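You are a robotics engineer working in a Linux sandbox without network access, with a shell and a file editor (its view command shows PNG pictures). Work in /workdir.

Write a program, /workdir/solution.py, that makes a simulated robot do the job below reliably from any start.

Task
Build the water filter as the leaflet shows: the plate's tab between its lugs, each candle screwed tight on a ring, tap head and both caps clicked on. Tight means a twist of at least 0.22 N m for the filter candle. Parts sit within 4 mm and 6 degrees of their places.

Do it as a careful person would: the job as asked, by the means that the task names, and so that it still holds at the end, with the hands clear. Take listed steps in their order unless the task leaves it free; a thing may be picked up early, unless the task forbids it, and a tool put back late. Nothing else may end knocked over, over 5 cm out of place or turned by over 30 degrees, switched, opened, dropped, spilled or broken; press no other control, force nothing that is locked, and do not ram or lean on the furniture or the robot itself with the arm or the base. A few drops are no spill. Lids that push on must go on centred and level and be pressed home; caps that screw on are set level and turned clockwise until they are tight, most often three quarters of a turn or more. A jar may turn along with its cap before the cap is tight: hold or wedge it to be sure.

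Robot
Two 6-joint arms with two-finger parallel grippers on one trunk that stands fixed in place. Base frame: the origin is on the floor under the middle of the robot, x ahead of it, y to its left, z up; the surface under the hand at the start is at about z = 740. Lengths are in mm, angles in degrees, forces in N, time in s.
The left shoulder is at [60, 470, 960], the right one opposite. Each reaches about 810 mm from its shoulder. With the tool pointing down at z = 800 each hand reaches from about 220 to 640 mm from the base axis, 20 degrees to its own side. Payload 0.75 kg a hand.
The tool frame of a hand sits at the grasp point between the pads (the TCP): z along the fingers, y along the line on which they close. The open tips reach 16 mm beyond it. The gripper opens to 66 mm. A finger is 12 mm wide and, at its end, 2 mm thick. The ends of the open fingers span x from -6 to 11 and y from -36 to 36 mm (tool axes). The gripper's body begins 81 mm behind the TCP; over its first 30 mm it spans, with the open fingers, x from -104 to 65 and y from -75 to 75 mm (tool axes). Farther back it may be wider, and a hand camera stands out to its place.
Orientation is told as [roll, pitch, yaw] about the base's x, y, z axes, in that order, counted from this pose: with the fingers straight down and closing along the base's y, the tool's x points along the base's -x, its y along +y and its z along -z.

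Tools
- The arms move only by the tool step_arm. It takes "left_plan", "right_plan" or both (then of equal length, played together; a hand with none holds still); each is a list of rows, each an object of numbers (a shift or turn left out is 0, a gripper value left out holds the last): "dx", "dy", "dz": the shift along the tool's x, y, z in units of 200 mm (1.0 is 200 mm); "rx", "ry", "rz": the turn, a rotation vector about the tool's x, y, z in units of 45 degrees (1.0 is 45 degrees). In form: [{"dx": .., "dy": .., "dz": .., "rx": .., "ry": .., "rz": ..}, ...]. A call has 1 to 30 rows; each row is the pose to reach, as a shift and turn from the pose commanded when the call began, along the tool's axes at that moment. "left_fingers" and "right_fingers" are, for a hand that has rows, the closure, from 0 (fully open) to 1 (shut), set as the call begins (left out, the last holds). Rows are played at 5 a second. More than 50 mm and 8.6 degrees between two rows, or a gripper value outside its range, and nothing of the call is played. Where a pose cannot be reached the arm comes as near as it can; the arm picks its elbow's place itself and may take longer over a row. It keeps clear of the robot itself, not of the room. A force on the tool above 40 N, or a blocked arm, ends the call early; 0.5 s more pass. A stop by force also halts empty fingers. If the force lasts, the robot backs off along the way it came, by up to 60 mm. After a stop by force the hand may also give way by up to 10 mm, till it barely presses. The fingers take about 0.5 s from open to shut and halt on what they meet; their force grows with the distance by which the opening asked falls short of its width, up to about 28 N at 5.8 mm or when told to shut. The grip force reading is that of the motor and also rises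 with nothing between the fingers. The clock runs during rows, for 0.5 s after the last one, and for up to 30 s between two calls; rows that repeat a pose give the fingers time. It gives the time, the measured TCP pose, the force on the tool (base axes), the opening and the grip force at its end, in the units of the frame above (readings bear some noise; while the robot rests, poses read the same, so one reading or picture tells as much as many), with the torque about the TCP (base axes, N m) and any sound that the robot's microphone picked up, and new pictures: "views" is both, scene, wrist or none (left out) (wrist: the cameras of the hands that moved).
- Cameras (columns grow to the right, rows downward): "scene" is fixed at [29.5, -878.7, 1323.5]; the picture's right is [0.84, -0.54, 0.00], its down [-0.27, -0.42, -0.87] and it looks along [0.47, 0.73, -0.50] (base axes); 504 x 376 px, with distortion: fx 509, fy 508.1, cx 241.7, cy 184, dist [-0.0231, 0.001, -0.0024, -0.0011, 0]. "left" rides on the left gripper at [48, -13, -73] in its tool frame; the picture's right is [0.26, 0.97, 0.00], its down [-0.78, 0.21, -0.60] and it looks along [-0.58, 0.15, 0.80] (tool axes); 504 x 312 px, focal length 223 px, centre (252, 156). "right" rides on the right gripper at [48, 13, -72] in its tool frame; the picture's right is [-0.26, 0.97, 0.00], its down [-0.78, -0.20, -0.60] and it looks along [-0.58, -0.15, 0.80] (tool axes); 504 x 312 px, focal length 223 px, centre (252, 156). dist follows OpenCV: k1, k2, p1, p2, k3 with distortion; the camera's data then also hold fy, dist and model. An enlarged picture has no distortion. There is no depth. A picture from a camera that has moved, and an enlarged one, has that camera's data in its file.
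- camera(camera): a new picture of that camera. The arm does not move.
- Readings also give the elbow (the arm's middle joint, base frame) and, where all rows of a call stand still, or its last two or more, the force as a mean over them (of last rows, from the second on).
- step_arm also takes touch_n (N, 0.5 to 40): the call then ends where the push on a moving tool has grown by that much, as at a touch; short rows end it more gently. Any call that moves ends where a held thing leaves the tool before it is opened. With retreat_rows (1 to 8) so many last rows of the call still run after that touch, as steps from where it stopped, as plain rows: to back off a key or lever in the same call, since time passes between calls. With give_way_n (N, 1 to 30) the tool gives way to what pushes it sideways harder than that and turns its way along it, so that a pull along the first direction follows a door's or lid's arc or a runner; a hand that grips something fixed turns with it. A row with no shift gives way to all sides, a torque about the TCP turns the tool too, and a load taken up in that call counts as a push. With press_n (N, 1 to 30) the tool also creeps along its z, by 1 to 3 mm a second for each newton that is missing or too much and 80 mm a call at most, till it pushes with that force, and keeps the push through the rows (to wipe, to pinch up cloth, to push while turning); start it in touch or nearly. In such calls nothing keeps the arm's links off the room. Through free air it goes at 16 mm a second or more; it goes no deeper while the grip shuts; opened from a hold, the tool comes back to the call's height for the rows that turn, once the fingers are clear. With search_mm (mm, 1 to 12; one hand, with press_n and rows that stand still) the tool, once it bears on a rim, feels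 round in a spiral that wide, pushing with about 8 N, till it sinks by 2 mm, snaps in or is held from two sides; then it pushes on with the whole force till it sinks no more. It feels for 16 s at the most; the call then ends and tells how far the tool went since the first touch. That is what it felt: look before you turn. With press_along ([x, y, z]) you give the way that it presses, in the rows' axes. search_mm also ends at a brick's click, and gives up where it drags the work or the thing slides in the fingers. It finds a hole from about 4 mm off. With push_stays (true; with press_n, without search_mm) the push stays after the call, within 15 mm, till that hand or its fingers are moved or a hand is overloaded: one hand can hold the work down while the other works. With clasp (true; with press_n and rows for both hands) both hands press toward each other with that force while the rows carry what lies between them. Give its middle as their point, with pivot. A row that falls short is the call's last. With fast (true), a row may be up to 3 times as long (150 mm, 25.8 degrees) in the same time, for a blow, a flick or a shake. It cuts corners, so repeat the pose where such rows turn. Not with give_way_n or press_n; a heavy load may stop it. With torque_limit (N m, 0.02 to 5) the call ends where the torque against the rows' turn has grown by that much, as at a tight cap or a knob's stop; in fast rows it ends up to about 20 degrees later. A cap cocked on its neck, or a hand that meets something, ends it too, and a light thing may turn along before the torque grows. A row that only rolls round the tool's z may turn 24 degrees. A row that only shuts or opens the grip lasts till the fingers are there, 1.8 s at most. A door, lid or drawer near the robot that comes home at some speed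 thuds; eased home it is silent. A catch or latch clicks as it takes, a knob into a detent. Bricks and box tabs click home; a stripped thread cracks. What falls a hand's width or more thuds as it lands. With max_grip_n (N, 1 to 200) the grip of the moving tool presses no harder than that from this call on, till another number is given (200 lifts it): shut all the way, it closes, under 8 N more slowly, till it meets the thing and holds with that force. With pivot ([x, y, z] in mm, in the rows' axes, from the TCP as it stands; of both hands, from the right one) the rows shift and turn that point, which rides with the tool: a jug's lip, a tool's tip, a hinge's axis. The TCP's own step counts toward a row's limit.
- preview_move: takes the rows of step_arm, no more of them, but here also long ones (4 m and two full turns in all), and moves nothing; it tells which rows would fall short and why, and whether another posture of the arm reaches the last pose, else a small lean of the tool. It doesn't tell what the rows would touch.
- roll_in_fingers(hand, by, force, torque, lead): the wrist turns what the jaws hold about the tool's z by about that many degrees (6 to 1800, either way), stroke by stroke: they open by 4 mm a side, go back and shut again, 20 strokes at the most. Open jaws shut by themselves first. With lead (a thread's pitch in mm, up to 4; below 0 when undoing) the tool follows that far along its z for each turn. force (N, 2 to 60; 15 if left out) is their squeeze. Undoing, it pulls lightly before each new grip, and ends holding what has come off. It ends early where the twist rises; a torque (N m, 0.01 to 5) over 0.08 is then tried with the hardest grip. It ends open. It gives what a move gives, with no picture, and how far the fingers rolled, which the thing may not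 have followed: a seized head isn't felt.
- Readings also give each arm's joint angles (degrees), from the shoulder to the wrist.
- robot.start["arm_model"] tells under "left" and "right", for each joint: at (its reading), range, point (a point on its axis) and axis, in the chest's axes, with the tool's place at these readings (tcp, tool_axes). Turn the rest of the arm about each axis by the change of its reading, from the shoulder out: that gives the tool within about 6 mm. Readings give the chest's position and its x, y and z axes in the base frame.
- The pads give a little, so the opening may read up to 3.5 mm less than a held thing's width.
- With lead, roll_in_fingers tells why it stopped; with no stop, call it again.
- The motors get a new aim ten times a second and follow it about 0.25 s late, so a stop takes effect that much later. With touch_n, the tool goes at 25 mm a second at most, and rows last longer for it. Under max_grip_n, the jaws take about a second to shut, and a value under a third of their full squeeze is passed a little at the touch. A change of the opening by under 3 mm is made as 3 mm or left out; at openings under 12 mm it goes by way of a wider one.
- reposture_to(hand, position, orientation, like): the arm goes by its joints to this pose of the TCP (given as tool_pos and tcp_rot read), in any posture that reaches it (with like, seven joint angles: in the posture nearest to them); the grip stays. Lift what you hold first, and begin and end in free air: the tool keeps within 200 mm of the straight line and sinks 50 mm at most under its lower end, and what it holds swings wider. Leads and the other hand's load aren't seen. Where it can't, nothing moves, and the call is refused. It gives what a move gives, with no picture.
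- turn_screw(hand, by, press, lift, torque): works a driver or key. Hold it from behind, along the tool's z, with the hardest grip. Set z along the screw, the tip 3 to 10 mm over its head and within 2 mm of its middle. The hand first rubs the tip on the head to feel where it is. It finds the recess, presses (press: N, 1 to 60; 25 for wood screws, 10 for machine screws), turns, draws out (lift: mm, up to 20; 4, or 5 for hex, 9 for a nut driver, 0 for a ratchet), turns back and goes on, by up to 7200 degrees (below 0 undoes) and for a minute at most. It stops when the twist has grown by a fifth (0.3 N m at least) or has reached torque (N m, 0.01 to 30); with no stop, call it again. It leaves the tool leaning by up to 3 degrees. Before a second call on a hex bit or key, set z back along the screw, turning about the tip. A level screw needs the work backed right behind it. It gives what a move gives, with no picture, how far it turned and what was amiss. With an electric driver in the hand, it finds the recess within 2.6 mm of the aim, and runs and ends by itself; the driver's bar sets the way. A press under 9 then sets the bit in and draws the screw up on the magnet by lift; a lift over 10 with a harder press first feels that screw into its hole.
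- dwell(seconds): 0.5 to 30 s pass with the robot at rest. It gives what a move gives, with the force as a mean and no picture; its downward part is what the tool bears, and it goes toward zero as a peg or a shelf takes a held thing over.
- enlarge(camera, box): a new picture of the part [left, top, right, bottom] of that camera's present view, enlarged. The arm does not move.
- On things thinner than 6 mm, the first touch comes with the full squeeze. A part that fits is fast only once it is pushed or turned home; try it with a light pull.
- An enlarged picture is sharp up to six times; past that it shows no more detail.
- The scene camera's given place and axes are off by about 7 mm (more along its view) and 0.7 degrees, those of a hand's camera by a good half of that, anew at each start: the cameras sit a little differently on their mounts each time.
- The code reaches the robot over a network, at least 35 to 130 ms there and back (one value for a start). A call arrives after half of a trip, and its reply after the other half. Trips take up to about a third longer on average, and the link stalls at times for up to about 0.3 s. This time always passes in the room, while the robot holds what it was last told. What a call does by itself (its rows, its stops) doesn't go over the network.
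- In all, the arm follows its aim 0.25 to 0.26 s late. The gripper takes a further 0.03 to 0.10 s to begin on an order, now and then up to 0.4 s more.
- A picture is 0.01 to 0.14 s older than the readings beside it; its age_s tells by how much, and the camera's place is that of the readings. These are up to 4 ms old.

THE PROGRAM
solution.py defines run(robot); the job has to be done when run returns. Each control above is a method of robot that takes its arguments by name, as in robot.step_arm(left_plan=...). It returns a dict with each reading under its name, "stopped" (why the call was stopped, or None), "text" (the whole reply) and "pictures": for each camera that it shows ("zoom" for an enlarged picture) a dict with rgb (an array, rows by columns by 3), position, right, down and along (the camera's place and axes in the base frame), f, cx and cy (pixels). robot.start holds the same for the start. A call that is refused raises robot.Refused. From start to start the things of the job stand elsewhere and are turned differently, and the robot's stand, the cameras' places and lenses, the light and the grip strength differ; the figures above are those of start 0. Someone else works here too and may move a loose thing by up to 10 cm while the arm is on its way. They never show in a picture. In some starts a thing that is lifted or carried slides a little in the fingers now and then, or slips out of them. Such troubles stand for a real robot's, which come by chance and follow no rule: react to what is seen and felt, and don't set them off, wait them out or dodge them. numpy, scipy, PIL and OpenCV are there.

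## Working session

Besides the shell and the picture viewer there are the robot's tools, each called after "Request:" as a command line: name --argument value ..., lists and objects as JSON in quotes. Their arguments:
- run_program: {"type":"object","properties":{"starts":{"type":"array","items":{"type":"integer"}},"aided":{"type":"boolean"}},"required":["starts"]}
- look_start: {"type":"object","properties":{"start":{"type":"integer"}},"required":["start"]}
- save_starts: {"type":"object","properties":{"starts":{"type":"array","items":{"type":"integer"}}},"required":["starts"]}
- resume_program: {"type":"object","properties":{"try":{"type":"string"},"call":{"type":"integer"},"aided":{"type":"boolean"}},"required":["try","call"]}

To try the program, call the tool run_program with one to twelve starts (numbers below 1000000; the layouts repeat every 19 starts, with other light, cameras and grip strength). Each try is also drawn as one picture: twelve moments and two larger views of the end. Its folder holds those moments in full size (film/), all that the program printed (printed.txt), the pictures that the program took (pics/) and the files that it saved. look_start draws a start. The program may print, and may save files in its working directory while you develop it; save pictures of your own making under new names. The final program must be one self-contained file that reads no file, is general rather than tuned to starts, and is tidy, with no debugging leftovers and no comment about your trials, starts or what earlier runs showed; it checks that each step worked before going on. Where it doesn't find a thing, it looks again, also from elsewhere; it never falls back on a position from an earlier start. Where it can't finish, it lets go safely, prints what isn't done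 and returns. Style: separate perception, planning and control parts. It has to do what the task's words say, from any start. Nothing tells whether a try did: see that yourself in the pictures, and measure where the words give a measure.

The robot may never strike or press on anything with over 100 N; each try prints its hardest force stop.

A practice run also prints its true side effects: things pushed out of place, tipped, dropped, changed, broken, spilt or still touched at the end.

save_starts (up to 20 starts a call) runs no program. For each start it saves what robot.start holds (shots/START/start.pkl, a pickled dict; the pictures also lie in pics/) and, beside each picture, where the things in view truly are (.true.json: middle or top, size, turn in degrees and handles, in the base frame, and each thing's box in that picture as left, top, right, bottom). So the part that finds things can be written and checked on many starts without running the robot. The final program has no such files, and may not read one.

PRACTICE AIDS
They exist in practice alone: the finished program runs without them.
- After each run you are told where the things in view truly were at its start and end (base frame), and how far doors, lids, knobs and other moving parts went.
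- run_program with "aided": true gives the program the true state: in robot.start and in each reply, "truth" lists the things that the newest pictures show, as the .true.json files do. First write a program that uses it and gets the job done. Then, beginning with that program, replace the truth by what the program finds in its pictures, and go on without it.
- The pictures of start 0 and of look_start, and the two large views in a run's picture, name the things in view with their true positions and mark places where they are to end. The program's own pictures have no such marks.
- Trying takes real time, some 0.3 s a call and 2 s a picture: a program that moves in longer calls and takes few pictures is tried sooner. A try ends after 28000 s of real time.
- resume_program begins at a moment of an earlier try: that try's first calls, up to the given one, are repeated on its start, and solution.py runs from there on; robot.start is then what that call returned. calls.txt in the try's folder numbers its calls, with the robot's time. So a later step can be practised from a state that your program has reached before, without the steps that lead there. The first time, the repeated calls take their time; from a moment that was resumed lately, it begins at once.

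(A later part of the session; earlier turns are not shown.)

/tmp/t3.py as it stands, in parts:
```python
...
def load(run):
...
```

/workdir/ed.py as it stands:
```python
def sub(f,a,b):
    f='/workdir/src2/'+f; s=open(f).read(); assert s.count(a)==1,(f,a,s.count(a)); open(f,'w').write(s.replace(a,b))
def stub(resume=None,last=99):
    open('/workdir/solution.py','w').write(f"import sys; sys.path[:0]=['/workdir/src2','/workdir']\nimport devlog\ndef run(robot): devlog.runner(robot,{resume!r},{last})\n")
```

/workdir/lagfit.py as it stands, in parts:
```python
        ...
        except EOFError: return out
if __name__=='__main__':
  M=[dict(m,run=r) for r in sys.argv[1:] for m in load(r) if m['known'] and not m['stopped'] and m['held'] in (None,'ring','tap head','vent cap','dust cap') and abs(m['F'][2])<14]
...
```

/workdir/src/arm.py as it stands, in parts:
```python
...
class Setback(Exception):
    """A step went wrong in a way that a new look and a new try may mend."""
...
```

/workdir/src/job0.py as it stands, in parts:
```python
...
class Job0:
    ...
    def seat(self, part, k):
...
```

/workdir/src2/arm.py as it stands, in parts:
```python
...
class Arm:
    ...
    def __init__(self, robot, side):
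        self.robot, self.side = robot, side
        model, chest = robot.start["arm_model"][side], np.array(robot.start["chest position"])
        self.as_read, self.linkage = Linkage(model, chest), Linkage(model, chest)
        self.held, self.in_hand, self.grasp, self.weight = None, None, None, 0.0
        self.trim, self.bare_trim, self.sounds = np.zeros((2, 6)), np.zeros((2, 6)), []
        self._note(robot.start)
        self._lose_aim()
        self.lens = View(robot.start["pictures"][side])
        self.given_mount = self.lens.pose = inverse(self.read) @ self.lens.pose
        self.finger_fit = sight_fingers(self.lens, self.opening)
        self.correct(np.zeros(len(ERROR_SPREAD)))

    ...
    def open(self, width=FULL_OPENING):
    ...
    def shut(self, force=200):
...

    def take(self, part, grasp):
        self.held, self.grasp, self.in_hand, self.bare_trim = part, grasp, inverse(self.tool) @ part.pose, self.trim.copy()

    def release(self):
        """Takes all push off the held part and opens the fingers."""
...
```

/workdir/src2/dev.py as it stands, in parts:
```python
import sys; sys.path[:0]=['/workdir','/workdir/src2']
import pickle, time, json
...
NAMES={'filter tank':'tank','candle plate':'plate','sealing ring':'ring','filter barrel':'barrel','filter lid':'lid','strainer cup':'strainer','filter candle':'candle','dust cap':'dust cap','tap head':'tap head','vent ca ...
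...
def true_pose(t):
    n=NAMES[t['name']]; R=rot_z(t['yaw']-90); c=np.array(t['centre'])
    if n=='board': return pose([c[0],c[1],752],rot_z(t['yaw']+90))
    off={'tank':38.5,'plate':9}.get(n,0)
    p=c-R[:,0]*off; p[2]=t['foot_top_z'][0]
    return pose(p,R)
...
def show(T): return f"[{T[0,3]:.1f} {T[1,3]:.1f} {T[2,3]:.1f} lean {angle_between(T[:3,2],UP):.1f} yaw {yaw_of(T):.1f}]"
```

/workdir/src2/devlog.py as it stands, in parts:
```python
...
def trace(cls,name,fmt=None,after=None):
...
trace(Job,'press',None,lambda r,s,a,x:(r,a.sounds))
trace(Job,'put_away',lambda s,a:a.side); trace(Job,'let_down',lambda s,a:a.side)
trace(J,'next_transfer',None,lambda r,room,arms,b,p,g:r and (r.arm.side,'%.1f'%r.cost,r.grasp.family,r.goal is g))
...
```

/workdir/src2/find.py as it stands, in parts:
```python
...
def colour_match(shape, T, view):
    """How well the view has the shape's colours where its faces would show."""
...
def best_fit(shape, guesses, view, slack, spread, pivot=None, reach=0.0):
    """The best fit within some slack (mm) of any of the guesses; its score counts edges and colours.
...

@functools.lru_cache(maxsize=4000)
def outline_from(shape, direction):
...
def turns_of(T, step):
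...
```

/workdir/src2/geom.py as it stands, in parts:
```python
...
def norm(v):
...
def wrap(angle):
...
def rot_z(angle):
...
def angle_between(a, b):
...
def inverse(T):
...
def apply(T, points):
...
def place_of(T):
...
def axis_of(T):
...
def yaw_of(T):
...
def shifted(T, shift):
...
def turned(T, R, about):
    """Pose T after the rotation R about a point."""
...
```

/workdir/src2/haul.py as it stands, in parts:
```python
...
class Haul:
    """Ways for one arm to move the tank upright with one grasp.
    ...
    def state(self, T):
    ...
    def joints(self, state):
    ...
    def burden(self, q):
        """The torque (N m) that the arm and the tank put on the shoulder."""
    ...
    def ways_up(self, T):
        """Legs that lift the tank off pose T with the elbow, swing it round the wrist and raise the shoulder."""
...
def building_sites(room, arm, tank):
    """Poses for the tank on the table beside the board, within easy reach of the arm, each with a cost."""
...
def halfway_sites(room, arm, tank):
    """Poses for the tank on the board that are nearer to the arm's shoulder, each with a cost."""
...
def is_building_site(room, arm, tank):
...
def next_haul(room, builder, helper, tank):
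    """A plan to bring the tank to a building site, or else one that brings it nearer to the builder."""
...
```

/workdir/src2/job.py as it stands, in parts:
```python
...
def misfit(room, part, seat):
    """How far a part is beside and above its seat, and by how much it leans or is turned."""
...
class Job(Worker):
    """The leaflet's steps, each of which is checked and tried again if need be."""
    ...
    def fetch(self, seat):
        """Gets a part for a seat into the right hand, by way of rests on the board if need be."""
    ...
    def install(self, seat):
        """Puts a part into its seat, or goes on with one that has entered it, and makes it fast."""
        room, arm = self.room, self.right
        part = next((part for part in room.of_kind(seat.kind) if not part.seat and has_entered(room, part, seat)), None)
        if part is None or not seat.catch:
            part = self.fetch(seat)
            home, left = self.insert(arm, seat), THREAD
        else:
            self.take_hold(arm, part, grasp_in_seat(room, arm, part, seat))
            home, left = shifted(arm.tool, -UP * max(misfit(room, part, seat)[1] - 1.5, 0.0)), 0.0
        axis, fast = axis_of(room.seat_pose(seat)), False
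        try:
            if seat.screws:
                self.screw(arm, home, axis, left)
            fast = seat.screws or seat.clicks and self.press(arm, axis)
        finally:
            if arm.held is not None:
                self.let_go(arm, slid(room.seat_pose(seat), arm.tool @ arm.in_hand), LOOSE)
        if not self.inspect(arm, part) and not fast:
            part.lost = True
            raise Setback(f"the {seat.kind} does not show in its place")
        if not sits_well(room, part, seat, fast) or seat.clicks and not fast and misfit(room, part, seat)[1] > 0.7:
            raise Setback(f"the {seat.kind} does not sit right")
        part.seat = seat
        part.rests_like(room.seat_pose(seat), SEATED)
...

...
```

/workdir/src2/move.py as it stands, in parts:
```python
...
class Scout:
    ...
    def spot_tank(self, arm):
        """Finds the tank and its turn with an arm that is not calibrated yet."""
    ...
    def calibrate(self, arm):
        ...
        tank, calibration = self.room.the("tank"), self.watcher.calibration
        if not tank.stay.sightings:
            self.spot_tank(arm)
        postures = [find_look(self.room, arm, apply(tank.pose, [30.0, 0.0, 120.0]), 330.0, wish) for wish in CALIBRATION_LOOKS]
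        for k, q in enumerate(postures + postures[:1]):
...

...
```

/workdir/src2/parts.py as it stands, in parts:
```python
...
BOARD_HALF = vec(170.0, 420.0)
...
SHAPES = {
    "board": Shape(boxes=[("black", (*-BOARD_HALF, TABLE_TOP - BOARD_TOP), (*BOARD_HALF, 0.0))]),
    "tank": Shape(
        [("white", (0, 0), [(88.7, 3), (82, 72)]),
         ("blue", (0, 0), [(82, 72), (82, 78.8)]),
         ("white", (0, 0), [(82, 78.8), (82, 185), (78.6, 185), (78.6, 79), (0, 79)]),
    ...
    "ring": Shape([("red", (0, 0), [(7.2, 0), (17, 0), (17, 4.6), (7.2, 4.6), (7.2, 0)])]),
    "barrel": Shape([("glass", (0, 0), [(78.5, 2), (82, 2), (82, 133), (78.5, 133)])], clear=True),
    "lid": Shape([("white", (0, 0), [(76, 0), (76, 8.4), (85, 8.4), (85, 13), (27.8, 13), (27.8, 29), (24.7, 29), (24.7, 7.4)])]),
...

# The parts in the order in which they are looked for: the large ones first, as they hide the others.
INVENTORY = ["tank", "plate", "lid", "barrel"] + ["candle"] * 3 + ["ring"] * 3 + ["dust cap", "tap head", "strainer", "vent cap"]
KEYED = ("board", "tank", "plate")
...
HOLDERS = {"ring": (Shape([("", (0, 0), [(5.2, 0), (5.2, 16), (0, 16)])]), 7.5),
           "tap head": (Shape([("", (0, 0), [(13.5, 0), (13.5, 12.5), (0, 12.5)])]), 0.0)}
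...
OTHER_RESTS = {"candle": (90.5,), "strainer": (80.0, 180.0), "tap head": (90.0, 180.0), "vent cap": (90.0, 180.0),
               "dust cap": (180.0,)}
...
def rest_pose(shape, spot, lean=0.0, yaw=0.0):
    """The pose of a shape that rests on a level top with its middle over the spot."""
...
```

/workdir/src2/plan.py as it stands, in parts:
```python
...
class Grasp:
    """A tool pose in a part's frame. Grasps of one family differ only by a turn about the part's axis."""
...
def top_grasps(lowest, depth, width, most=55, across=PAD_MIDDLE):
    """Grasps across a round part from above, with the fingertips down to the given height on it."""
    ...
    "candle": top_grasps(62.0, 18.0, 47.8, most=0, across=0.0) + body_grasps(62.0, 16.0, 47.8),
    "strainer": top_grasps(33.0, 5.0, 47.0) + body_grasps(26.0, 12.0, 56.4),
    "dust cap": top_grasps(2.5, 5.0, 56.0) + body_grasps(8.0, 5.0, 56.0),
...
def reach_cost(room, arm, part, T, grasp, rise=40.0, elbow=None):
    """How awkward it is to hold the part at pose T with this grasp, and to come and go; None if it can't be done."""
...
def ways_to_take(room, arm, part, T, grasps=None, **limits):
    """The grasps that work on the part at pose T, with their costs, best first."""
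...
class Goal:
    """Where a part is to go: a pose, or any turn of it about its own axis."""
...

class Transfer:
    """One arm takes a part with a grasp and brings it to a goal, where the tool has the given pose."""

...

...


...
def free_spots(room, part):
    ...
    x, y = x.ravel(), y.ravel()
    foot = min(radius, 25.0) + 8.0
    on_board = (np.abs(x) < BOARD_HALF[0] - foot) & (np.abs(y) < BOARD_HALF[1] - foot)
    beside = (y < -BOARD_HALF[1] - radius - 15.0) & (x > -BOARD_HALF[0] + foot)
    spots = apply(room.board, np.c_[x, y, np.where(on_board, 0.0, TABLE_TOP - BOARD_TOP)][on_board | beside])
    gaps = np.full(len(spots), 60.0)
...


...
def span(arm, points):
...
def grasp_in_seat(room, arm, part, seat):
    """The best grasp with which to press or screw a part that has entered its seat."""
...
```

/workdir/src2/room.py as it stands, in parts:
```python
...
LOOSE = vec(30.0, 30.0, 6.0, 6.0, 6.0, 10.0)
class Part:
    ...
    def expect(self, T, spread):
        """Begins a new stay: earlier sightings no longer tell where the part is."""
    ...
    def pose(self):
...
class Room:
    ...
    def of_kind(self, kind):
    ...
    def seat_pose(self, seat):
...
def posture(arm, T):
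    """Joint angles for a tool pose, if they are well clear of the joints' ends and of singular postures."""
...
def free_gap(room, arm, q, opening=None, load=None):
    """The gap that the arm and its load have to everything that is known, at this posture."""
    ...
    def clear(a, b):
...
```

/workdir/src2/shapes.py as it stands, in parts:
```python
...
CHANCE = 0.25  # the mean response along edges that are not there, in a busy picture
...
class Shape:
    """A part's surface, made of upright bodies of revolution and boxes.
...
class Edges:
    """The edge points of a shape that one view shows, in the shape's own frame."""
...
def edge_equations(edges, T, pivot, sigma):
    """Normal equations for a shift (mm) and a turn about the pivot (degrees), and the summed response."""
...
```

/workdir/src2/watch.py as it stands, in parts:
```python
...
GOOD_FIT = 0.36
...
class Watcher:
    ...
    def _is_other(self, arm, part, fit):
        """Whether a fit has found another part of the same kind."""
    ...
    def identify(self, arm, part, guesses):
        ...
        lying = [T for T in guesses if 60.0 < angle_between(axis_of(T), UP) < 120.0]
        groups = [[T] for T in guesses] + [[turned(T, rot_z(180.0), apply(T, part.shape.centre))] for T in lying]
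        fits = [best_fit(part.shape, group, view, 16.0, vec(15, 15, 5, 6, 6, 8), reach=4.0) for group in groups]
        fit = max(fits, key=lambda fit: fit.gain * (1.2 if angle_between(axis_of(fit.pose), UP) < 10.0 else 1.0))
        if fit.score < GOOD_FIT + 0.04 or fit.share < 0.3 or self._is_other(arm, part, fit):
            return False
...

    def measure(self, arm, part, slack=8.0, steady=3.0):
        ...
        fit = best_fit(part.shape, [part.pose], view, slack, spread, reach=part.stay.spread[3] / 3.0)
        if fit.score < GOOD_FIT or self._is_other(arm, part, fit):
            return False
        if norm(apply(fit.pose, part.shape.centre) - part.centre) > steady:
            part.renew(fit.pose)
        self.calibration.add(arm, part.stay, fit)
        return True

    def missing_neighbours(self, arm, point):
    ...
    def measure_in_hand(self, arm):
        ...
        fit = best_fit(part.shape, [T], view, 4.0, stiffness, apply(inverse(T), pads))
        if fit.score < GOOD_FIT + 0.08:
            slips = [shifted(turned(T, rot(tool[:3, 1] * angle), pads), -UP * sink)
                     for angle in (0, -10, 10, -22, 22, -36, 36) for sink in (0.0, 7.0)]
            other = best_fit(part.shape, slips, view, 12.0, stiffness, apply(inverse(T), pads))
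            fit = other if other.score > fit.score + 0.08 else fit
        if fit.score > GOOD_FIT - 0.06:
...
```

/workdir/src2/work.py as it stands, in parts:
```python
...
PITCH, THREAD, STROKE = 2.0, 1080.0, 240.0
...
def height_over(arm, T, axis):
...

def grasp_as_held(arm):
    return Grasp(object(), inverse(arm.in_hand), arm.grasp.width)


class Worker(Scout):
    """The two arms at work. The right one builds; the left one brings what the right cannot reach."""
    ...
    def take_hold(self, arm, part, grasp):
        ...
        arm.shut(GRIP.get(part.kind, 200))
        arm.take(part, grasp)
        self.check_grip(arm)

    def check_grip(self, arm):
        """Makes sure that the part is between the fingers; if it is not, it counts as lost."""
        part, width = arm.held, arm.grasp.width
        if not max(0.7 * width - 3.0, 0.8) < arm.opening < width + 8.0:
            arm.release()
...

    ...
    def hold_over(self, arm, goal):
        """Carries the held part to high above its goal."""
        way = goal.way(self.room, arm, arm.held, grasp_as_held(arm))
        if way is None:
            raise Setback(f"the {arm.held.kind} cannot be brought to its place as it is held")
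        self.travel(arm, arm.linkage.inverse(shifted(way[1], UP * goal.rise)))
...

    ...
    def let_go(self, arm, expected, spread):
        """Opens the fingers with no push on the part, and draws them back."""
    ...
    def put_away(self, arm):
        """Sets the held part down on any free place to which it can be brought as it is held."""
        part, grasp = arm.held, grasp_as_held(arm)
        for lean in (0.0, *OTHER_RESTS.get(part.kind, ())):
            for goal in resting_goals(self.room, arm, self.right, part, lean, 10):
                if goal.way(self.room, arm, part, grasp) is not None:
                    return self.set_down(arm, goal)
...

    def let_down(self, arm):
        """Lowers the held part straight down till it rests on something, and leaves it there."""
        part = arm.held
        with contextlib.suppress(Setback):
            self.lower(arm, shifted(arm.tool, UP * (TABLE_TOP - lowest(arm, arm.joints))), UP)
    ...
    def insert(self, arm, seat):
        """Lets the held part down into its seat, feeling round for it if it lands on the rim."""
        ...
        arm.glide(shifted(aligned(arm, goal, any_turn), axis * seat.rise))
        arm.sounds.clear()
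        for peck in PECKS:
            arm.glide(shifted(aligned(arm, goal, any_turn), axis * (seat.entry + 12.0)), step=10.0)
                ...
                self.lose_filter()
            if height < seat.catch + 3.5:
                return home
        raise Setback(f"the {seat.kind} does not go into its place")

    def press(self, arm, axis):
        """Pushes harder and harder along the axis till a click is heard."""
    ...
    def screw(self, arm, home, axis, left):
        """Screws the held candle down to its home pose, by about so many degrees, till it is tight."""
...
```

View /tmp/a.png

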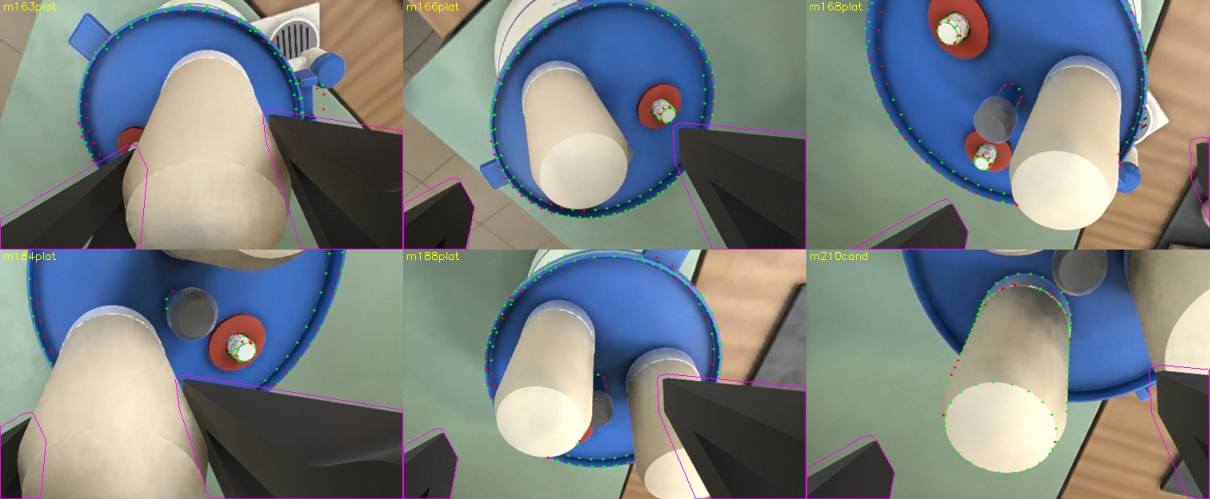

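```bash
cd /workdir; awk '/== step 4/,/== step 5/' runs/036_start0/log.txt | cut -c1-130; awk '/== step 4/,/== step 5/' runs/036_start13/log.txt | cut -c1-130 | tail -18;  grep -B3 'While fitting the ring' runs/036_start*/log.txt | cut -c1-130; python3 mont.py 3 0.8 runs/036_start13/m19[4589]* runs/036_start13/m20[46]* $(ls runs/036_start0/*tap* | tail -9 | head -6)
```

```text
== step 4 fitting the tap head call 166 t 52.0
 > review ('tap head', '[335.0 -5.9 751.7 lean 0.0 yaw 1.0]')
  m57 tap head 0.68/0.98 d [ 0.3  1.2 -0.9  0.2 -0.1 -0. ] 0.1s
  m58 plate 0.55/0.94 d [-1.4  0.7 -0.2 -0.1  0.   0. ] 0.1s
  m59 lid 0.52/0.64 d [-1.1  1.8 -0.  -0.   0.   0. ] 0.1s
 < next_transfer ('right', '15.7', ('top', 13.5, 10), True) 2s
 > take_hold ('right', 'tap head', ('top', 13.5, 10), '[335.1 -4.9 751.7 lean 0.0 yaw 1.0]', 'call', 170)
  m60 tap head 0.64/1.00 d [ 0.1 -0.1 -0.5  0.2 -0.1 -0. ] 0.1s
 < take_hold ('open', 27.4) 0s
  m61 hand tap head 0.59/0.68 d [-0.5  1.  -0.4  0.4 -0.2  0. ] 0.1s
  m62 hand tap head 0.56/0.67 d [-0.2  0.1 -0.2  0.4  0.2  0. ] 0.1s
  m63 tank 0.56/0.43 d [ 0.4 -1.8 -1.1 -0.   0.2 -0.1] 0.1s
  m64 hand tap head 0.56/0.68 d [ 0.   0.1  0.   0.1 -0.   0. ] 0.1s
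    g z 894.6 miss [ 0.3 -0.9  2.8 -0.3  0.  -0.2] F [ 2.2 -2.   9.3] 
 < lower 9.8 0s
  m65 hand tap head 0.59/0.67 d [-0.5 -0.8  0.2 -2.6  1.8  0. ] 0.1s
    g z 893.7 miss [ 0.2 -0.8  2.5 -0.2 -0.2  0. ] F [ 0.6 -1.8 10.8] 
 < lower 9.1 0s
  m66 hand tap head 0.60/0.68 d [-0.6 -0.9  0.1 -2.6  1.9 -0. ] 0.1s
    g z 893.5 miss [-0.5 -1.2  0.7 -0.1  0.  -0.2] F [ 0.5 -1.3  9.4] 
    g z 891.6 miss [-0.7 -1.   1.3 -0.3 -0.1 -0.1] F [-2.7 -0.8  9.1] 
    g z 891.2 miss [-0.6 -1.1  3.4 -0.3 -0.1 -0. ] F [-2.6 -1.6 12.5] 
 < lower 6.8 0s
  m67 hand tap head 0.58/0.69 d [-0.5 -0.4  0.1 -1.3  1.4 -0. ] 0.1s
    g z 893.2 miss [ 0.2 -0.3  3.   0.1  0.1 -0.1] F [-2.4 -0.3  9.4] 
 < lower 9.0 0s
  m68 hand tap head 0.59/0.69 d [-0.  -0.1 -0.  -0.1  0.  -0. ] 0.2s
    g z 890.6 miss [ 0.2 -0.9  3.9 -0.  -0.2 -0.1] F [-0.6 -1.2 13.6] 
    g z 889.5 miss [-0.2 -0.9  5.3 -0.1 -0.3 -0. ] F [ 1.  -1.6 15.4] 
 < lower 5.2 0s
    g z 888.7 miss [ 0.  -0.1  0.2  0.   0.   0.1] F [ 3.5 -1.2 19.5] push 9
    g z 885.3 miss [-0.  -0.2 -2.4  0.   0.1  0. ] F [ 3.7 -2.  18.7] push 12
 < press (True, ['heard: snap']) 0s
  m69 tap head 0.54/1.00 d [-0.3  0.9  1.3 -1.6  1.1 -0. ] 0.2s
  m70 tank 0.66/0.63 d [-1.2  0.8  0.5 -0.1  0.2  0.2] 0.2s
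  m71 tap head 0.61/1.00 d [ 0.8  0.3  0.2  0.2 -0.4  0. ] 0.2s
  m72 tank 0.58/0.30 d [ 0.6 -0.5  0.8  0.1 -0.   0.2] 0.1s
 < sits_well ('SEATED', 'tap head', True, True, '[0.2 -0.1 1.1 lean 1.7 yaw 119.1]') 0s
== step 5 fitting the plate call 255 t 58.0
    g z 892.6 miss [-0.4 -0.1  2.8 -0.1 -0.1  0. ] F [ 2.3 -1.6 11.1] 
 < lower 8.3 0s
  m63 hand tap head 0.58/0.67 d [ 0.   0.   0.   0.  -0.1  0. ] 0.1s
    g z 892.6 miss [-0.3  0.   2.6 -0.   0.1  0.2] F [ 1.1 -0.3 10.8] 
 < lower 8.3 0s
  m64 hand tap head 0.58/0.67 d [-0.1 -0.1 -0.  -0.1  0.1  0. ] 0.1s
    g z 891.9 miss [-1.1  0.4  1.4 -0.  -0.1 -0.3] F [ 2.9  0.1 10.1] 
    g z 888.4 miss [-0.6  0.4  5.4 -0.2 -0.3  0.2] F [-5.9  1.8 15.2] 
 < lower 4.2 0s
    g z 886.5 miss [-0.2 -0.1 -1.  -0.  -0.2  0. ] F [ 6.9 -2.5 15.9] push 9
    g z 884.4 miss [-0.1 -0.  -1.  -0.  -0.1  0. ] F [-8.4 -0.3 12.6] push 12
 < press (True, ['heard: snap']) 0s
  m65 tap head 0.55/0.96 d [ 0.6 -0.4  0.4 -0.3 -0.6  0. ] 0.2s
  m66 tank 0.61/0.58 d [-0.1  0.7 -0.1 -0.   0.2 -0.3] 0.1s
  m67 tap head 0.71/0.82 d [ 0.6  1.7 -0.6  0.8 -0.1  0. ] 0.2s
  m68 tank 0.56/0.53 d [ 0.6  0.4 -0.8  0.2  0.   0.3] 0.1s
 < sits_well ('SEATED', 'tap head', True, True, '[0.0 -0.8 0.6 lean 0.8 yaw 120.4]') 0s
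== step 5 fitting the plate call 238 t 57.0
runs/036_start0/log.txt-  m113 ring 0.72/0.94 d [-0.8  0.3 -0.4  0.1 -0.  -0. ] 0.1s
runs/036_start0/log.txt- < take_hold ('open', 33.4) 0s
runs/036_start0/log.txt-  m114 hand ring 0.54/0.78 d [-2.3 -1.6  1.2 -3.6  2.  -0.4] 0.1s
runs/036_start0/log.txt:While fitting the ring: the ring cannot be brought to its place as it is held.
--
runs/036_start13/log.txt-  m119 ring 0.73/0.94 d [-0.9  0.2 -0.1  0.1 -0.   0. ] 0.1s
runs/036_start13/log.txt- < take_hold ('open', 32.3) 0s
runs/036_start13/log.txt-  m120 hand ring 0.61/0.76 d [-0.4  0.5  1.4 -2.3  2.5 -0.1] 0.1s
runs/036_start13/log.txt:While fitting the ring: the ring cannot be brought to its place as it is held.
```

View /tmp/a.png

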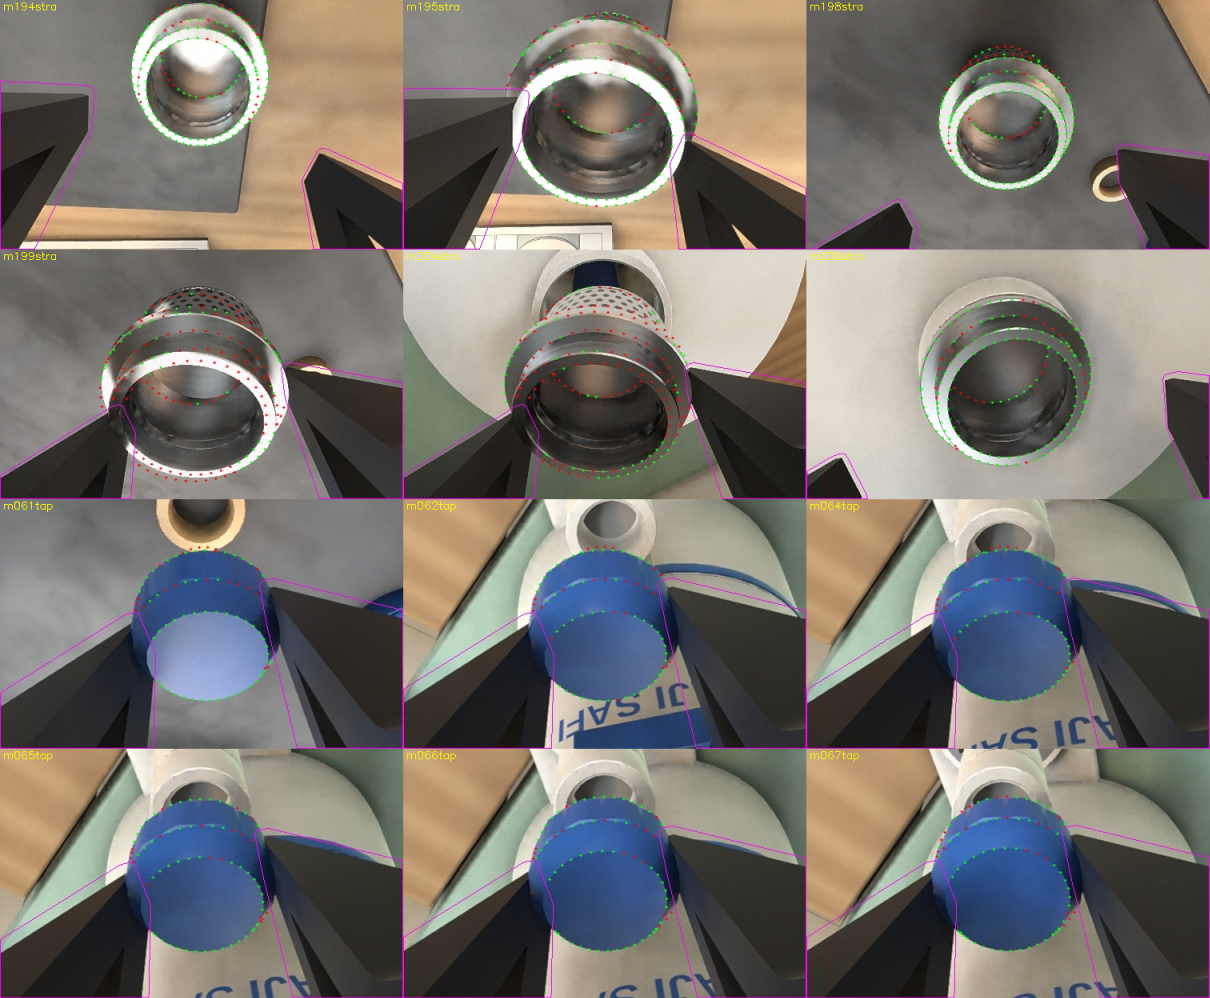

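```bash
cd /workdir; python3 - <<'EOF'
from ed import *
sub('parts.py','[(78.5, 2), (82, 2), (82, 133), (78.5, 133)]','[(78.5, 2), (82, 2), (82, 134.3), (78.5, 134.3)]')
sub('parts.py','''# The parts in the order''','''TAB = Shape(boxes=SHAPES["plate"].boxes)

# The parts in the order''')
sub('find.py','''@functools.lru_cache''','''def tab_score(T, view):
    """How well the view shows the plate's tab at this pose, which is all that tells one third of a turn from the next."""
    edges = Edges(TAB, T, view, count=300)
    return edge_equations(edges, T, place_of(T), 2.0)[2] / max(edges.total, 1) * colour_match(TAB, T, view)


@functools.lru_cache''')
sub('watch.py','''        groups = [[T] for T in guesses] + [[turned(T, rot_z(180.0), apply(T, part.shape.centre))] for T in lying]
        fits = [best_fit(part.shape, group, view, 16.0, vec(15, 15, 5, 6, 6, 8), reach=4.0) for group in groups]
        fit = max(fits, key=lambda fit: fit.gain * (1.2 if angle_between(axis_of(fit.pose), UP) < 10.0 else 1.0))
        if fit.score''','''        guesses = guesses + [turned(T, rot_z(180.0), apply(T, part.shape.centre)) for T in lying]
        if part.kind in KEYED:
            guesses = turns_of(guesses[0], 120.0)
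        fits = [best_fit(part.shape, [T], view, 16.0, vec(15, 15, 5, 6, 6, 8), reach=4.0) for T in guesses]
        if part.kind == "plate":
            fit = max(fits, key=lambda fit: tab_score(fit.pose, view))
            fit.score *= tab_score(fit.pose, view) > CHANCE
        else:
            fit = max(fits, key=lambda fit: fit.gain * (1.2 if angle_between(axis_of(fit.pose), UP) < 10.0 else 1.0))
        if fit.score''')
sub('watch.py','''        if fit.score < GOOD_FIT or self._is_other(arm, part, fit):
            return False
''','''        if fit.score < GOOD_FIT or self._is_other(arm, part, fit):
            return False
        if part.kind == "plate":
            here, *elsewhere = [tab_score(T, view) for T in turns_of(fit.pose, 120.0)]
            if max(elsewhere) > max(GOOD_FIT, 2.0 * here):
                return False
''')
sub('watch.py','''        if fit.score < GOOD_FIT + 0.08:
            slips''','''        if fit.share < 0.2:
            return False
        if fit.score < GOOD_FIT + 0.08:
            slips''')
sub('watch.py','''fit = other if other.score > fit.score + 0.08 else fit''','''fit = other if other.score > fit.score + 0.08 and other.share > 0.2 else fit''')
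sub('plan.py','''    foot = min(radius, 25.0) + 8.0
    on_board = (np.abs(x) < BOARD_HALF[0] - foot) & (np.abs(y) < BOARD_HALF[1] - foot)
''','''    foot = min(radius, 25.0) + 8.0
    to_edges = np.sort(BOARD_HALF - np.abs(np.c_[x, y]))
    on_board = (to_edges[:, 0] > foot) & (to_edges[:, 1] > radius)
''')
sub('plan.py','top_grasps(33.0, 5.0, 47.0)','top_grasps(35.5, 3.5, 47.0)')
sub('work.py','''        way = goal.way(self.room, arm, arm.held, grasp_as_held(arm))
        if way is None:
''','''        way = way_as_held(self.room, arm, goal)
        if way is None:
''')
sub('work.py','''def grasp_as_held(arm):
    return Grasp(object(), inverse(arm.in_hand), arm.grasp.width)


''','')
sub('plan.py','''class Transfer:''','''def way_as_held(room, arm, goal):
    """The way to a goal for a part as it lies in the hand; the fingers may come to rest a little before the part does."""
    grasp = Grasp(None, inverse(arm.in_hand), arm.grasp.width)
    for height in (0.0, 3.0, 6.0):
        way = Goal(shifted(goal.pose, UP * height), goal.any_turn, goal.rise, goal.most_tilt + 6.0).way(room, arm, arm.held, grasp)
        if way is not None:
            return way
    return None


class Transfer:''')
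sub('work.py','''        part, grasp = arm.held, grasp_as_held(arm)
''','''        part = arm.held
''')
sub('work.py','if goal.way(self.room, arm, part, grasp) is not None:','if way_as_held(self.room, arm, goal) is not None:')
sub('work.py','''        arm.take(part, grasp)
        self.check_grip(arm)
''','''        arm.take(part, grasp)
        self.check_grip(arm)
        if arm.opening > grasp.width + 1.5:
            self.let_go(arm, part.pose, LOOSE)
            raise Setback(f"the {part.kind} is askew between the fingers")
''')
sub('work.py','max(0.7 * width - 3.0, 0.8) <','max(0.7 * width - 3.0, arm.empty_opening + 0.4) <')
sub('arm.py','''    def take(self, part''','''    def feel_empty_grip(self):
        self.shut()
        self.empty_opening = self.opening

    def take(self, part''')
sub('arm.py','self.held, self.in_hand, self.grasp, self.weight = None, None, None, 0.0','self.held, self.in_hand, self.grasp, self.weight, self.empty_opening = None, None, None, 0.0, 0.0')
sub('move.py','''        if not tank.stay.sightings:
            self.spot_tank(arm)
''','''        arm.feel_empty_grip()
        arm.open()
        if not tank.stay.sightings:
            self.spot_tank(arm)
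''')
sub('work.py','''            if height < seat.catch + 3.5:
                return home
''','''            if seat.clicks and height < seat.entry - 1.5:
                self.press(arm, axis)
            if arm.clicked or height_over(arm, home, axis) < seat.catch + 3.5:
                return home
''')
sub('job.py','''        if part is None or not seat.catch:
            part = self.fetch(seat)
            home, left = self.insert(arm, seat), THREAD
        else:
            self.take_hold(arm, part, grasp_in_seat(room, arm, part, seat))
            home, left = shifted(arm.tool, -UP * max(misfit(room, part, seat)[1] - 1.5, 0.0)), 0.0
        axis, fast = axis_of(room.seat_pose(seat)), False
        try:
            if seat.screws:
                self.screw(arm, home, axis, left)
            fast = seat.screws or seat.clicks and self.press(arm, axis)
''','''        entered = part is not None and seat.catch > 0.0
        if entered:
            self.take_hold(arm, part, grasp_in_seat(room, arm, part, seat))
            home = shifted(arm.tool, -UP * max(misfit(room, part, seat)[1] - 1.5, 0.0))
        else:
            part = self.fetch(seat)
            home = self.insert(arm, seat)
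        axis = axis_of(room.seat_pose(seat))
        try:
            if seat.screws:
                self.screw(arm, home, axis, 0.0 if entered else THREAD)
            elif entered:
                self.press(arm, axis)
            fast = seat.screws or seat.clicks and arm.clicked
''')
sub('work.py','''        arm.sounds.clear()
''','')
sub('arm.py','''inverse(self.tool) @ part.pose, self.trim.copy()
''','''inverse(self.tool) @ part.pose, self.trim.copy()
        self.sounds.clear()
''')
sub('devlog.py','''trace(Job,'put_away\'''','''trace(Arm,'feel_empty_grip',None,lambda r,a:a.empty_opening)
import find
trace(watch,'tab_score',None,lambda r,*a:'%.2f'%r)
trace(Job,'put_away\'''')
EOF
python3 -c "import solution"; grep -c . runs/036_start0/replies.txt; grep -i 'heard' runs/036_start*/replies.txt | sort | uniq -c; grep -h 'stopped' runs/036_start*/replies.txt | cut -c1-70 | sed 's/row [0-9]*//' | sort | uniq -c
```

```text
18680
      2 runs/036_start0/replies.txt:heard: snap
      3 runs/036_start13/replies.txt:heard: snap
      6 stopped in  (right hand): the torque grew by the amount asked; t
```

```bash
cd /workdir; cat > t_seed.py <<'EOF'
import sys; sys.path[:0]=['/workdir/src2','/workdir']
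from job import *
from dev import *
import glob
class Fake:
    Refused=Exception
    def __init__(s,n): s.start=pickle.load(open(f'/workdir/shots/{n}/start.pkl','rb'))
def truth(n):
    out=[]
    for f in sorted(glob.glob(f'/workdir/shots/{n}/pics/*.true.json')):
        d=json.load(open(f)); d=d if isinstance(d,list) else d.get('things',d.get('truth'))
        for t in d:
            if t['name'] in NAMES and not any(o['name']==t['name'] and o['centre']==t['centre'] for o in out): out.append(t)
    return out
def seeded(n):
    job=Job(Fake(n)); room=job.room
    for t in truth(n):
        k=NAMES[t['name']]
        if k=='board': room.board=true_pose(t); continue
        p=[p for p in room.of_kind(k) if p.lost][0]; p.lost=False
        T=true_pose(t)
        if t['tilt']>40: T=rest_pose(p.shape,vec(*t['centre'][:2],t['foot_top_z'][0]),OTHER_RESTS[k][0],t['yaw'])
        p.expect(T,STANDING)
    room.holders=[(HOLDERS[p.kind][0],p.stay) for p in room.parts if p.kind in HOLDERS and not p.lost]
    return job
if __name__=='__main__':
  for n in map(int,sys.argv[1:]):
    job=seeded(n); room=job.room; tank=room.the('tank'); s=f'{n} lost {[p.kind for p in room.parts if p.lost]} span {span(job.right,tank.centre):.0f}'
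    for _ in range(3):
        t=time.time()
        try: arm,_,g,dr,legs,goal=next_haul(room,job.right,job.left,tank)
        except Setback as e: s+=f' NONE {time.time()-t:.0f}s'; break
        s+=f' | {arm.side} {g.family} drag {norm(place_of(dr)-place_of(tank.pose)):.0f} to {room.on_board(place_of(goal))[:2]} {time.time()-t:.0f}s'
        tank.expect(goal,STANDING)
        if is_building_site(room,job.right,tank): s+=' OK'; break
    print(s,flush=True)
EOF
(python3 t_seed.py 0 1 2 3 4 5 6 7 8 9 > /tmp/h1.txt 2>&1 &  python3 t_seed.py 10 11 12 13 14 15 16 17 18 > /tmp/h2.txt 2>&1; wait); cat /tmp/h1.txt /tmp/h2.txt
```

```text
0 lost [] span 596 | right ('wall', 90, 0) drag 90 to [-130. -640.] 1s OK
1 lost ['candle'] span 656 | right ('wall', -90, -30) drag 90 to [-100. -630.] 3s OK
2 lost [] span 799 | left ('wall', 90, -30) drag 100 to [-130.  -30.] 1s | right ('wall', 90, 52) drag 0 to [-120. -630.] 3s OK
3 lost [] span 697 | right ('wall', 90, 52) drag 110 to [  20. -640.] 2s OK
4 lost [] span 693 | right ('wall', 90, 52) drag 110 to [-130. -600.] 2s OK
5 lost [] span 670 | right ('wall', -90, -30) drag 110 to [ -80. -620.] 2s OK
6 lost [] span 672 | right ('wall', 90, 52) drag 60 to [  20. -630.] 5s OK
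7 lost [] span 759 | left ('wall', -90, 52) drag 100 to [-120.  -20.] 1s | right ('wall', -90, -30) drag 0 to [-130. -600.] 2s OK
8 lost [] span 640 | right ('wall', -90, -30) drag 110 to [ -30. -620.] 1s OK
9 lost [] span 683 | right ('wall', 90, 52) drag 90 to [ -60. -640.] 4s OK
10 lost [] span 801 | left ('wall', 90, -30) drag 110 to [-120.  -20.] 1s | right ('wall', 90, 52) drag 0 to [-120. -630.] 1s OK
11 lost [] span 671 | right ('wall', 90, 52) drag 90 to [ -50. -610.] 4s OK
12 lost [] span 691 | right ('wall', 90, 52) drag 90 to [-110. -620.] 2s OK
13 lost [] span 600 | right ('wall', -90, 0) drag 110 to [ -60. -640.] 1s OK
14 lost [] span 629 | right ('wall', -90, -30) drag 110 to [ -40. -630.] 1s OK
15 lost [] span 758 | left ('wall', -90, 15) drag 90 to [-120.  -20.] 1s | left ('wall', 90, 0) drag 0 to [-120.  -20.] 10s | left ('wall', 90, 0) drag 0 to [-120.  -20.] 9s
16 lost [] span 755 | left ('wall', 90, -30) drag 110 to [-130.  -20.] 1s | right ('wall', -90, -30) drag 0 to [ -40. -620.] 1s OK
17 lost [] span 682 | right ('wall', 90, 52) drag 90 to [ -40. -640.] 3s OK
18 lost [] span 728 | right ('wall', 90, 52) drag 100 to [ -30. -630.] 1s OK
```

```bash
cd /workdir; cat > t1.py <<'EOF'
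from t_seed import *
job=seeded(15); room=job.room; tank=room.the('tank'); arm=job.right
print(show(room.board)); [print(p.kind,room.on_board(p.centre)) for p in room.parts]
print([(round(c),room.on_board(place_of(T))[:2],round(yaw_of(T))) for c,T in halfway_sites(room,arm,tank)])
_,_,g,dr,legs,goal=next_haul(room,job.right,job.left,tank); tank.expect(goal,STANDING); print(show(goal),span(arm,place_of(goal)))
sites=building_sites(room,arm,tank); print([(round(c),place_of(T)[:2],round(yaw_of(T))) for c,T in sites])
ways=ways_to_take(room, arm, tank, tank.pose, rise=0.0, elbow=42.0); print(len(ways))
for c,g in ways[:40]:
    h=Haul(room,arm,tank,g); there=reach_cost(room, arm, tank, tank.pose, g, 50.0, LEAST_ELBOW)
    ends=[T for _,T in sites if reach_cost(room, arm, tank, T, g, 50.0, 50.0) is not None]
    up=next(h.ways_up(tank.pose),None) if there is not None else None
    print(g.family,round(c),there and round(there),'%.1f'%h.burden(posture(arm,tank.pose@g.pose)),len(ends),up is not None)
EOF
python3 t1.py
```

```text
[491.0 97.0 752.0 lean 0.0 yaw 3.0]
tank [69.5 -0.6 97.4]
plate [ 80.8 204.5  28.5]
lid [-77.8 330.5  14.5]
barrel [ 128.8 -237.1   68.1]
candle [ 116.7 -371.6   51.5]
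candle [  21.6 -370.6   51.5]
candle [ -73.4 -369.7   51.5]
ring [ -56.1 -115.2   10.3]
ring [ -56.8 -185.3   10.3]
ring [ -57.4 -255.3   10.3]
dust cap [-97.2 190.3   8.2]
tap head [-110.1   95.9   14. ]
strainer [129.4 386.8  21. ]
vent cap [-126.  -149.6    9. ]
[(147, array([-120.,  -20.]), 0), (147, array([-120.,  -20.]), 15), (147, array([-120.,  -20.]), 30), (147, array([-120.,  -20.]), 45), (147, array([-120.,  -20.]), 60), (147, array([-120.,  -20.]), 120), (147, array([-120.,  -20.]), 135), (147, array([-120.,  -20.]), -135), (147, array([-120.,  -20.]), -120), (147, array([-120.,  -20.]), -15), (153, array([-10.,  10.]), 0), (153, array([-10.,  10.]), 15), (153, array([-10.,  10.]), 30), (153, array([-10.,  10.]), 180), (153, array([-10.,  10.]), -165), (153, array([-10.,  10.]), -150), (153, array([-10.,  10.]), -75), (153, array([-10.,  10.]), -60), (153, array([-10.,  10.]), -45), (153, array([-10.,  10.]), -30), (153, array([-10.,  10.]), -15), (154, array([ 60., -50.]), 0), (154, array([ 60., -50.]), 60), (154, array([ 60., -50.]), 120), (154, array([ 60., -50.]), 135), (154, array([ 60., -50.]), 150), (154, array([ 60., -50.]), 165), (154, array([ 60., -50.]), 180), (154, array([ 60., -50.]), -15)]
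[372.2 70.7 752.0 lean 0.0 yaw 135.0] 624.2197162441674
[(2, array([ 444.1, -536.3]), 0), (1, array([ 444.1, -536.3]), 15), (0, array([ 444.1, -536.3]), 30), (-1, array([ 444.1, -536.3]), 45), (-3, array([ 444.1, -536.3]), 60), (-5, array([ 444.1, -536.3]), 75), (-7, array([ 444.1, -536.3]), 90), (-6, array([ 444.1, -536.3]), 105), (-4, array([ 444.1, -536.3]), 120), (-2, array([ 444.1, -536.3]), 135), (0, array([ 444.1, -536.3]), 150), (-4, array([ 444.1, -536.3]), -135), (-6, array([ 444.1, -536.3]), -120), (-6, array([ 444.1, -536.3]), -105), (-4, array([ 444.1, -536.3]), -90), (-2, array([ 444.1, -536.3]), -75), (-1, array([ 444.1, -536.3]), -60), (1, array([ 444.1, -536.3]), -45), (1, array([ 444.1, -536.3]), -30), (2, array([ 444.1, -536.3]), -15), (4, array([ 452. , -495.9]), 0), (3, array([ 452. , -495.9]), 15), (2, array([ 452. , -495.9]), 30), (1, array([ 452. , -495.9]), 45), (-1, array([ 452. , -495.9]), 135), (1, array([ 452. , -495.9]), 150), (0, array([ 452. , -495.9]), -150), (-2, array([ 452. , -495.9]), -135), (-4, array([ 452. , -495.9]), -120), (-5, array([ 452. , -495.9]), -105), (-3, array([ 452. , -495.9]), -90), (-1, array([ 452. , -495.9]), -75), (1, array([ 452. , -495.9]), -60), (2, array([ 452. , -495.9]), -45), (3, array([ 452. , -495.9]), -30), (3, array([ 452. , -495.9]), -15)]
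127
('wall', -90, -30) 6 7 12.5 35 True
('wall', 90, -30) 6 7 12.5 35 False
('wall', 90, 15) 6 7 13.0 33 False
('wall', -90, 15) 6 7 13.0 36 False
('wall', -90, -30) 6 6 12.5 36 True
('wall', 90, -30) 6 6 12.5 35 False
('wall', -90, 15) 6 7 12.9 36 False
('wall', 90, 15) 6 7 12.9 34 False
('wall', 90, -30) 6 7 12.6 34 False
('wall', -90, -30) 6 7 12.6 35 False
('wall', 90, 15) 6 8 13.1 33 False
('wall', -90, 15) 6 8 13.1 35 False
('wall', -90, -30) 7 7 12.5 35 True
('wall', 90, -30) 7 7 12.5 34 False
('wall', -90, 15) 7 8 12.9 36 False
('wall', 90, 15) 7 8 12.9 33 False
('wall', 90, -15) 7 8 12.8 35 False
('wall', -90, -15) 7 8 12.8 35 False
('wall', 90, -15) 7 8 12.8 34 False
('wall', -90, -15) 7 8 12.8 35 False
('wall', 90, 15) 7 12 13.2 34 False
('wall', -90, 15) 7 12 13.2 34 False
('wall', -90, -15) 7 9 12.9 35 False
('wall', 90, -15) 7 9 12.9 35 False
('wall', -90, 15) 8 8 12.9 35 False
('wall', 90, 15) 8 8 12.9 33 False
('wall', 90, -15) 8 8 12.9 35 False
('wall', -90, -15) 8 8 12.9 34 False
('wall', 90, -30) 8 9 12.7 35 False
('wall', -90, -30) 8 9 12.7 35 False
('wall', -90, -30) 8 9 12.6 35 False
('wall', 90, -30) 8 9 12.6 36 False
('wall', 90, -15) 9 9 12.9 35 False
('wall', -90, -15) 9 9 12.9 34 False
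('wall', 90, 25) 9 11 12.7 33 False
('wall', -90, 25) 9 11 12.7 35 False
('wall', -90, 25) 9 11 12.7 36 False
('wall', 90, 25) 9 11 12.7 33 True
('wall', -90, -15) 9 11 13.0 35 False
('wall', 90, -15) 9 11 13.0 34 False
```

```bash
cd /workdir; cat > t1.py <<'EOF'
from t_seed import *
job=seeded(15); room=job.room; tank=room.the('tank'); arm=job.right
_,_,g,dr,legs,goal=next_haul(room,job.right,job.left,tank); tank.expect(goal,STANDING)
sites=building_sites(room,arm,tank)
ways=ways_to_take(room, arm, tank, tank.pose, rise=0.0, elbow=42.0)
for c,g in ways[:14]:
    h=Haul(room,arm,tank,g)
    ends = [(reach_cost(room, arm, tank, T, g, 50.0, 50.0), cost, T) for cost, T in sites]
    ends = sorted([end for end in ends if end[0] is not None], key=lambda end: end[0] + end[1])
    up=next(h.ways_up(tank.pose),None)
    if up is None: continue
    c=up[1]; print(g.family,h.state(tank.pose),c)
    for e in ends[:2]:
        end=h.state(shifted(e[2],UP*40)); end[3]=c[3]+wrap(end[3]-c[3]); print(' end',end)
        for first,last in ((0,0),(12,14),(25,38)):
            a,b=c-[0,first,0,0],end-[0,last,0,0]
            qs=[h.joints(s) for s in np.linspace(a,b,8)]
            print('   ',[None if q is None else (round(h.burden(q),1),round(free_gap(room,arm,q,4.,(tank,h.in_hand)))) for q in qs])
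EOF
python3 t1.py | sed 's/np.float64//g' | head -40
```

```text
('wall', -90, -30) [64.1 34.  73.7 70.9] [ 64.1  27.   60.7 -19.1]
 end [ -15.1   34.    68.1 -104.9]
    [((10.2), 40), ((10.1), 0), ((10.0), 5), ((9.9), 2), ((9.9), 1), ((10.0), 40), ((10.1), 40), ((10.2), 40)]
    [None, None, None, None, None, ((8.5), 40), ((8.6), 40), ((8.8), 40)]
    [None, None, None, None, None, None, None, None]
 end [-13.9 -10.1 130.8 103.9]
    [((10.2), 40), ((9.9), 1), ((9.7), 0), ((9.3), 2), ((8.8), 0), ((8.2), 7), ((7.4), 40), ((6.5), 40)]
    [None, ((8.3), 40), ((8.0), 40), ((7.7), 40), ((7.2), 40), ((6.6), 40), ((5.9), 40), ((5.1), 40)]
    [None, None, ((5.4), 40), ((4.8), 40), ((4.3), 40), ((3.7), 40), ((3.0), 40), ((2.2), 40)]
('wall', -90, -30) [61.6 32.9 75.6 73.4] [ 61.6  25.9  62.6 -31.6]
 end [ -12.7   35.1   66.2 -107.3]
    [((10.0), 25), ((10.0), 1), ((9.9), 4), ((9.9), 5), ((10.0), 7), ((10.0), 40), ((10.1), 40), ((10.3), 40)]
    [None, None, None, None, None, None, ((8.7), 40), ((8.9), 40)]
    [None, None, None, None, None, None, None, None]
 end [ -9.   35.5  65.5 -96. ]
    [((10.0), 25), ((10.0), 1), ((10.0), 2), ((10.0), 8), ((10.0), 0), ((10.1), 40), ((10.2), 40), ((10.3), 40)]
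    [None, None, None, None, None, None, ((8.7), 40), ((8.9), 40)]
    [None, None, None, None, None, None, None, None]
('wall', -90, -30) [59.1 32.8 75.8 75.9] [ 66.1  25.8  62.8 -29.1]
 end [ -10.2   35.5   65.5 -109.8]
    [((10.3), 40), ((10.2), 0), ((10.1), 2), ((10.1), 6), ((10.1), 1), ((10.1), 40), ((10.2), 40), ((10.3), 40)]
    [None, None, None, None, None, None, ((8.7), 40), ((8.9), 40)]
    [None, None, None, None, None, None, None, None]
 end [ -6.5  34.9  66.5 -98.5]
    [((10.3), 40), ((10.2), 6), ((10.1), 1), ((10.1), 5), ((10.1), 1), ((10.1), 40), ((10.1), 40), ((10.2), 40)]
    [None, None, None, None, None, None, None, ((8.8), 40)]
    [None, None, None, None, None, None, None, None]
```

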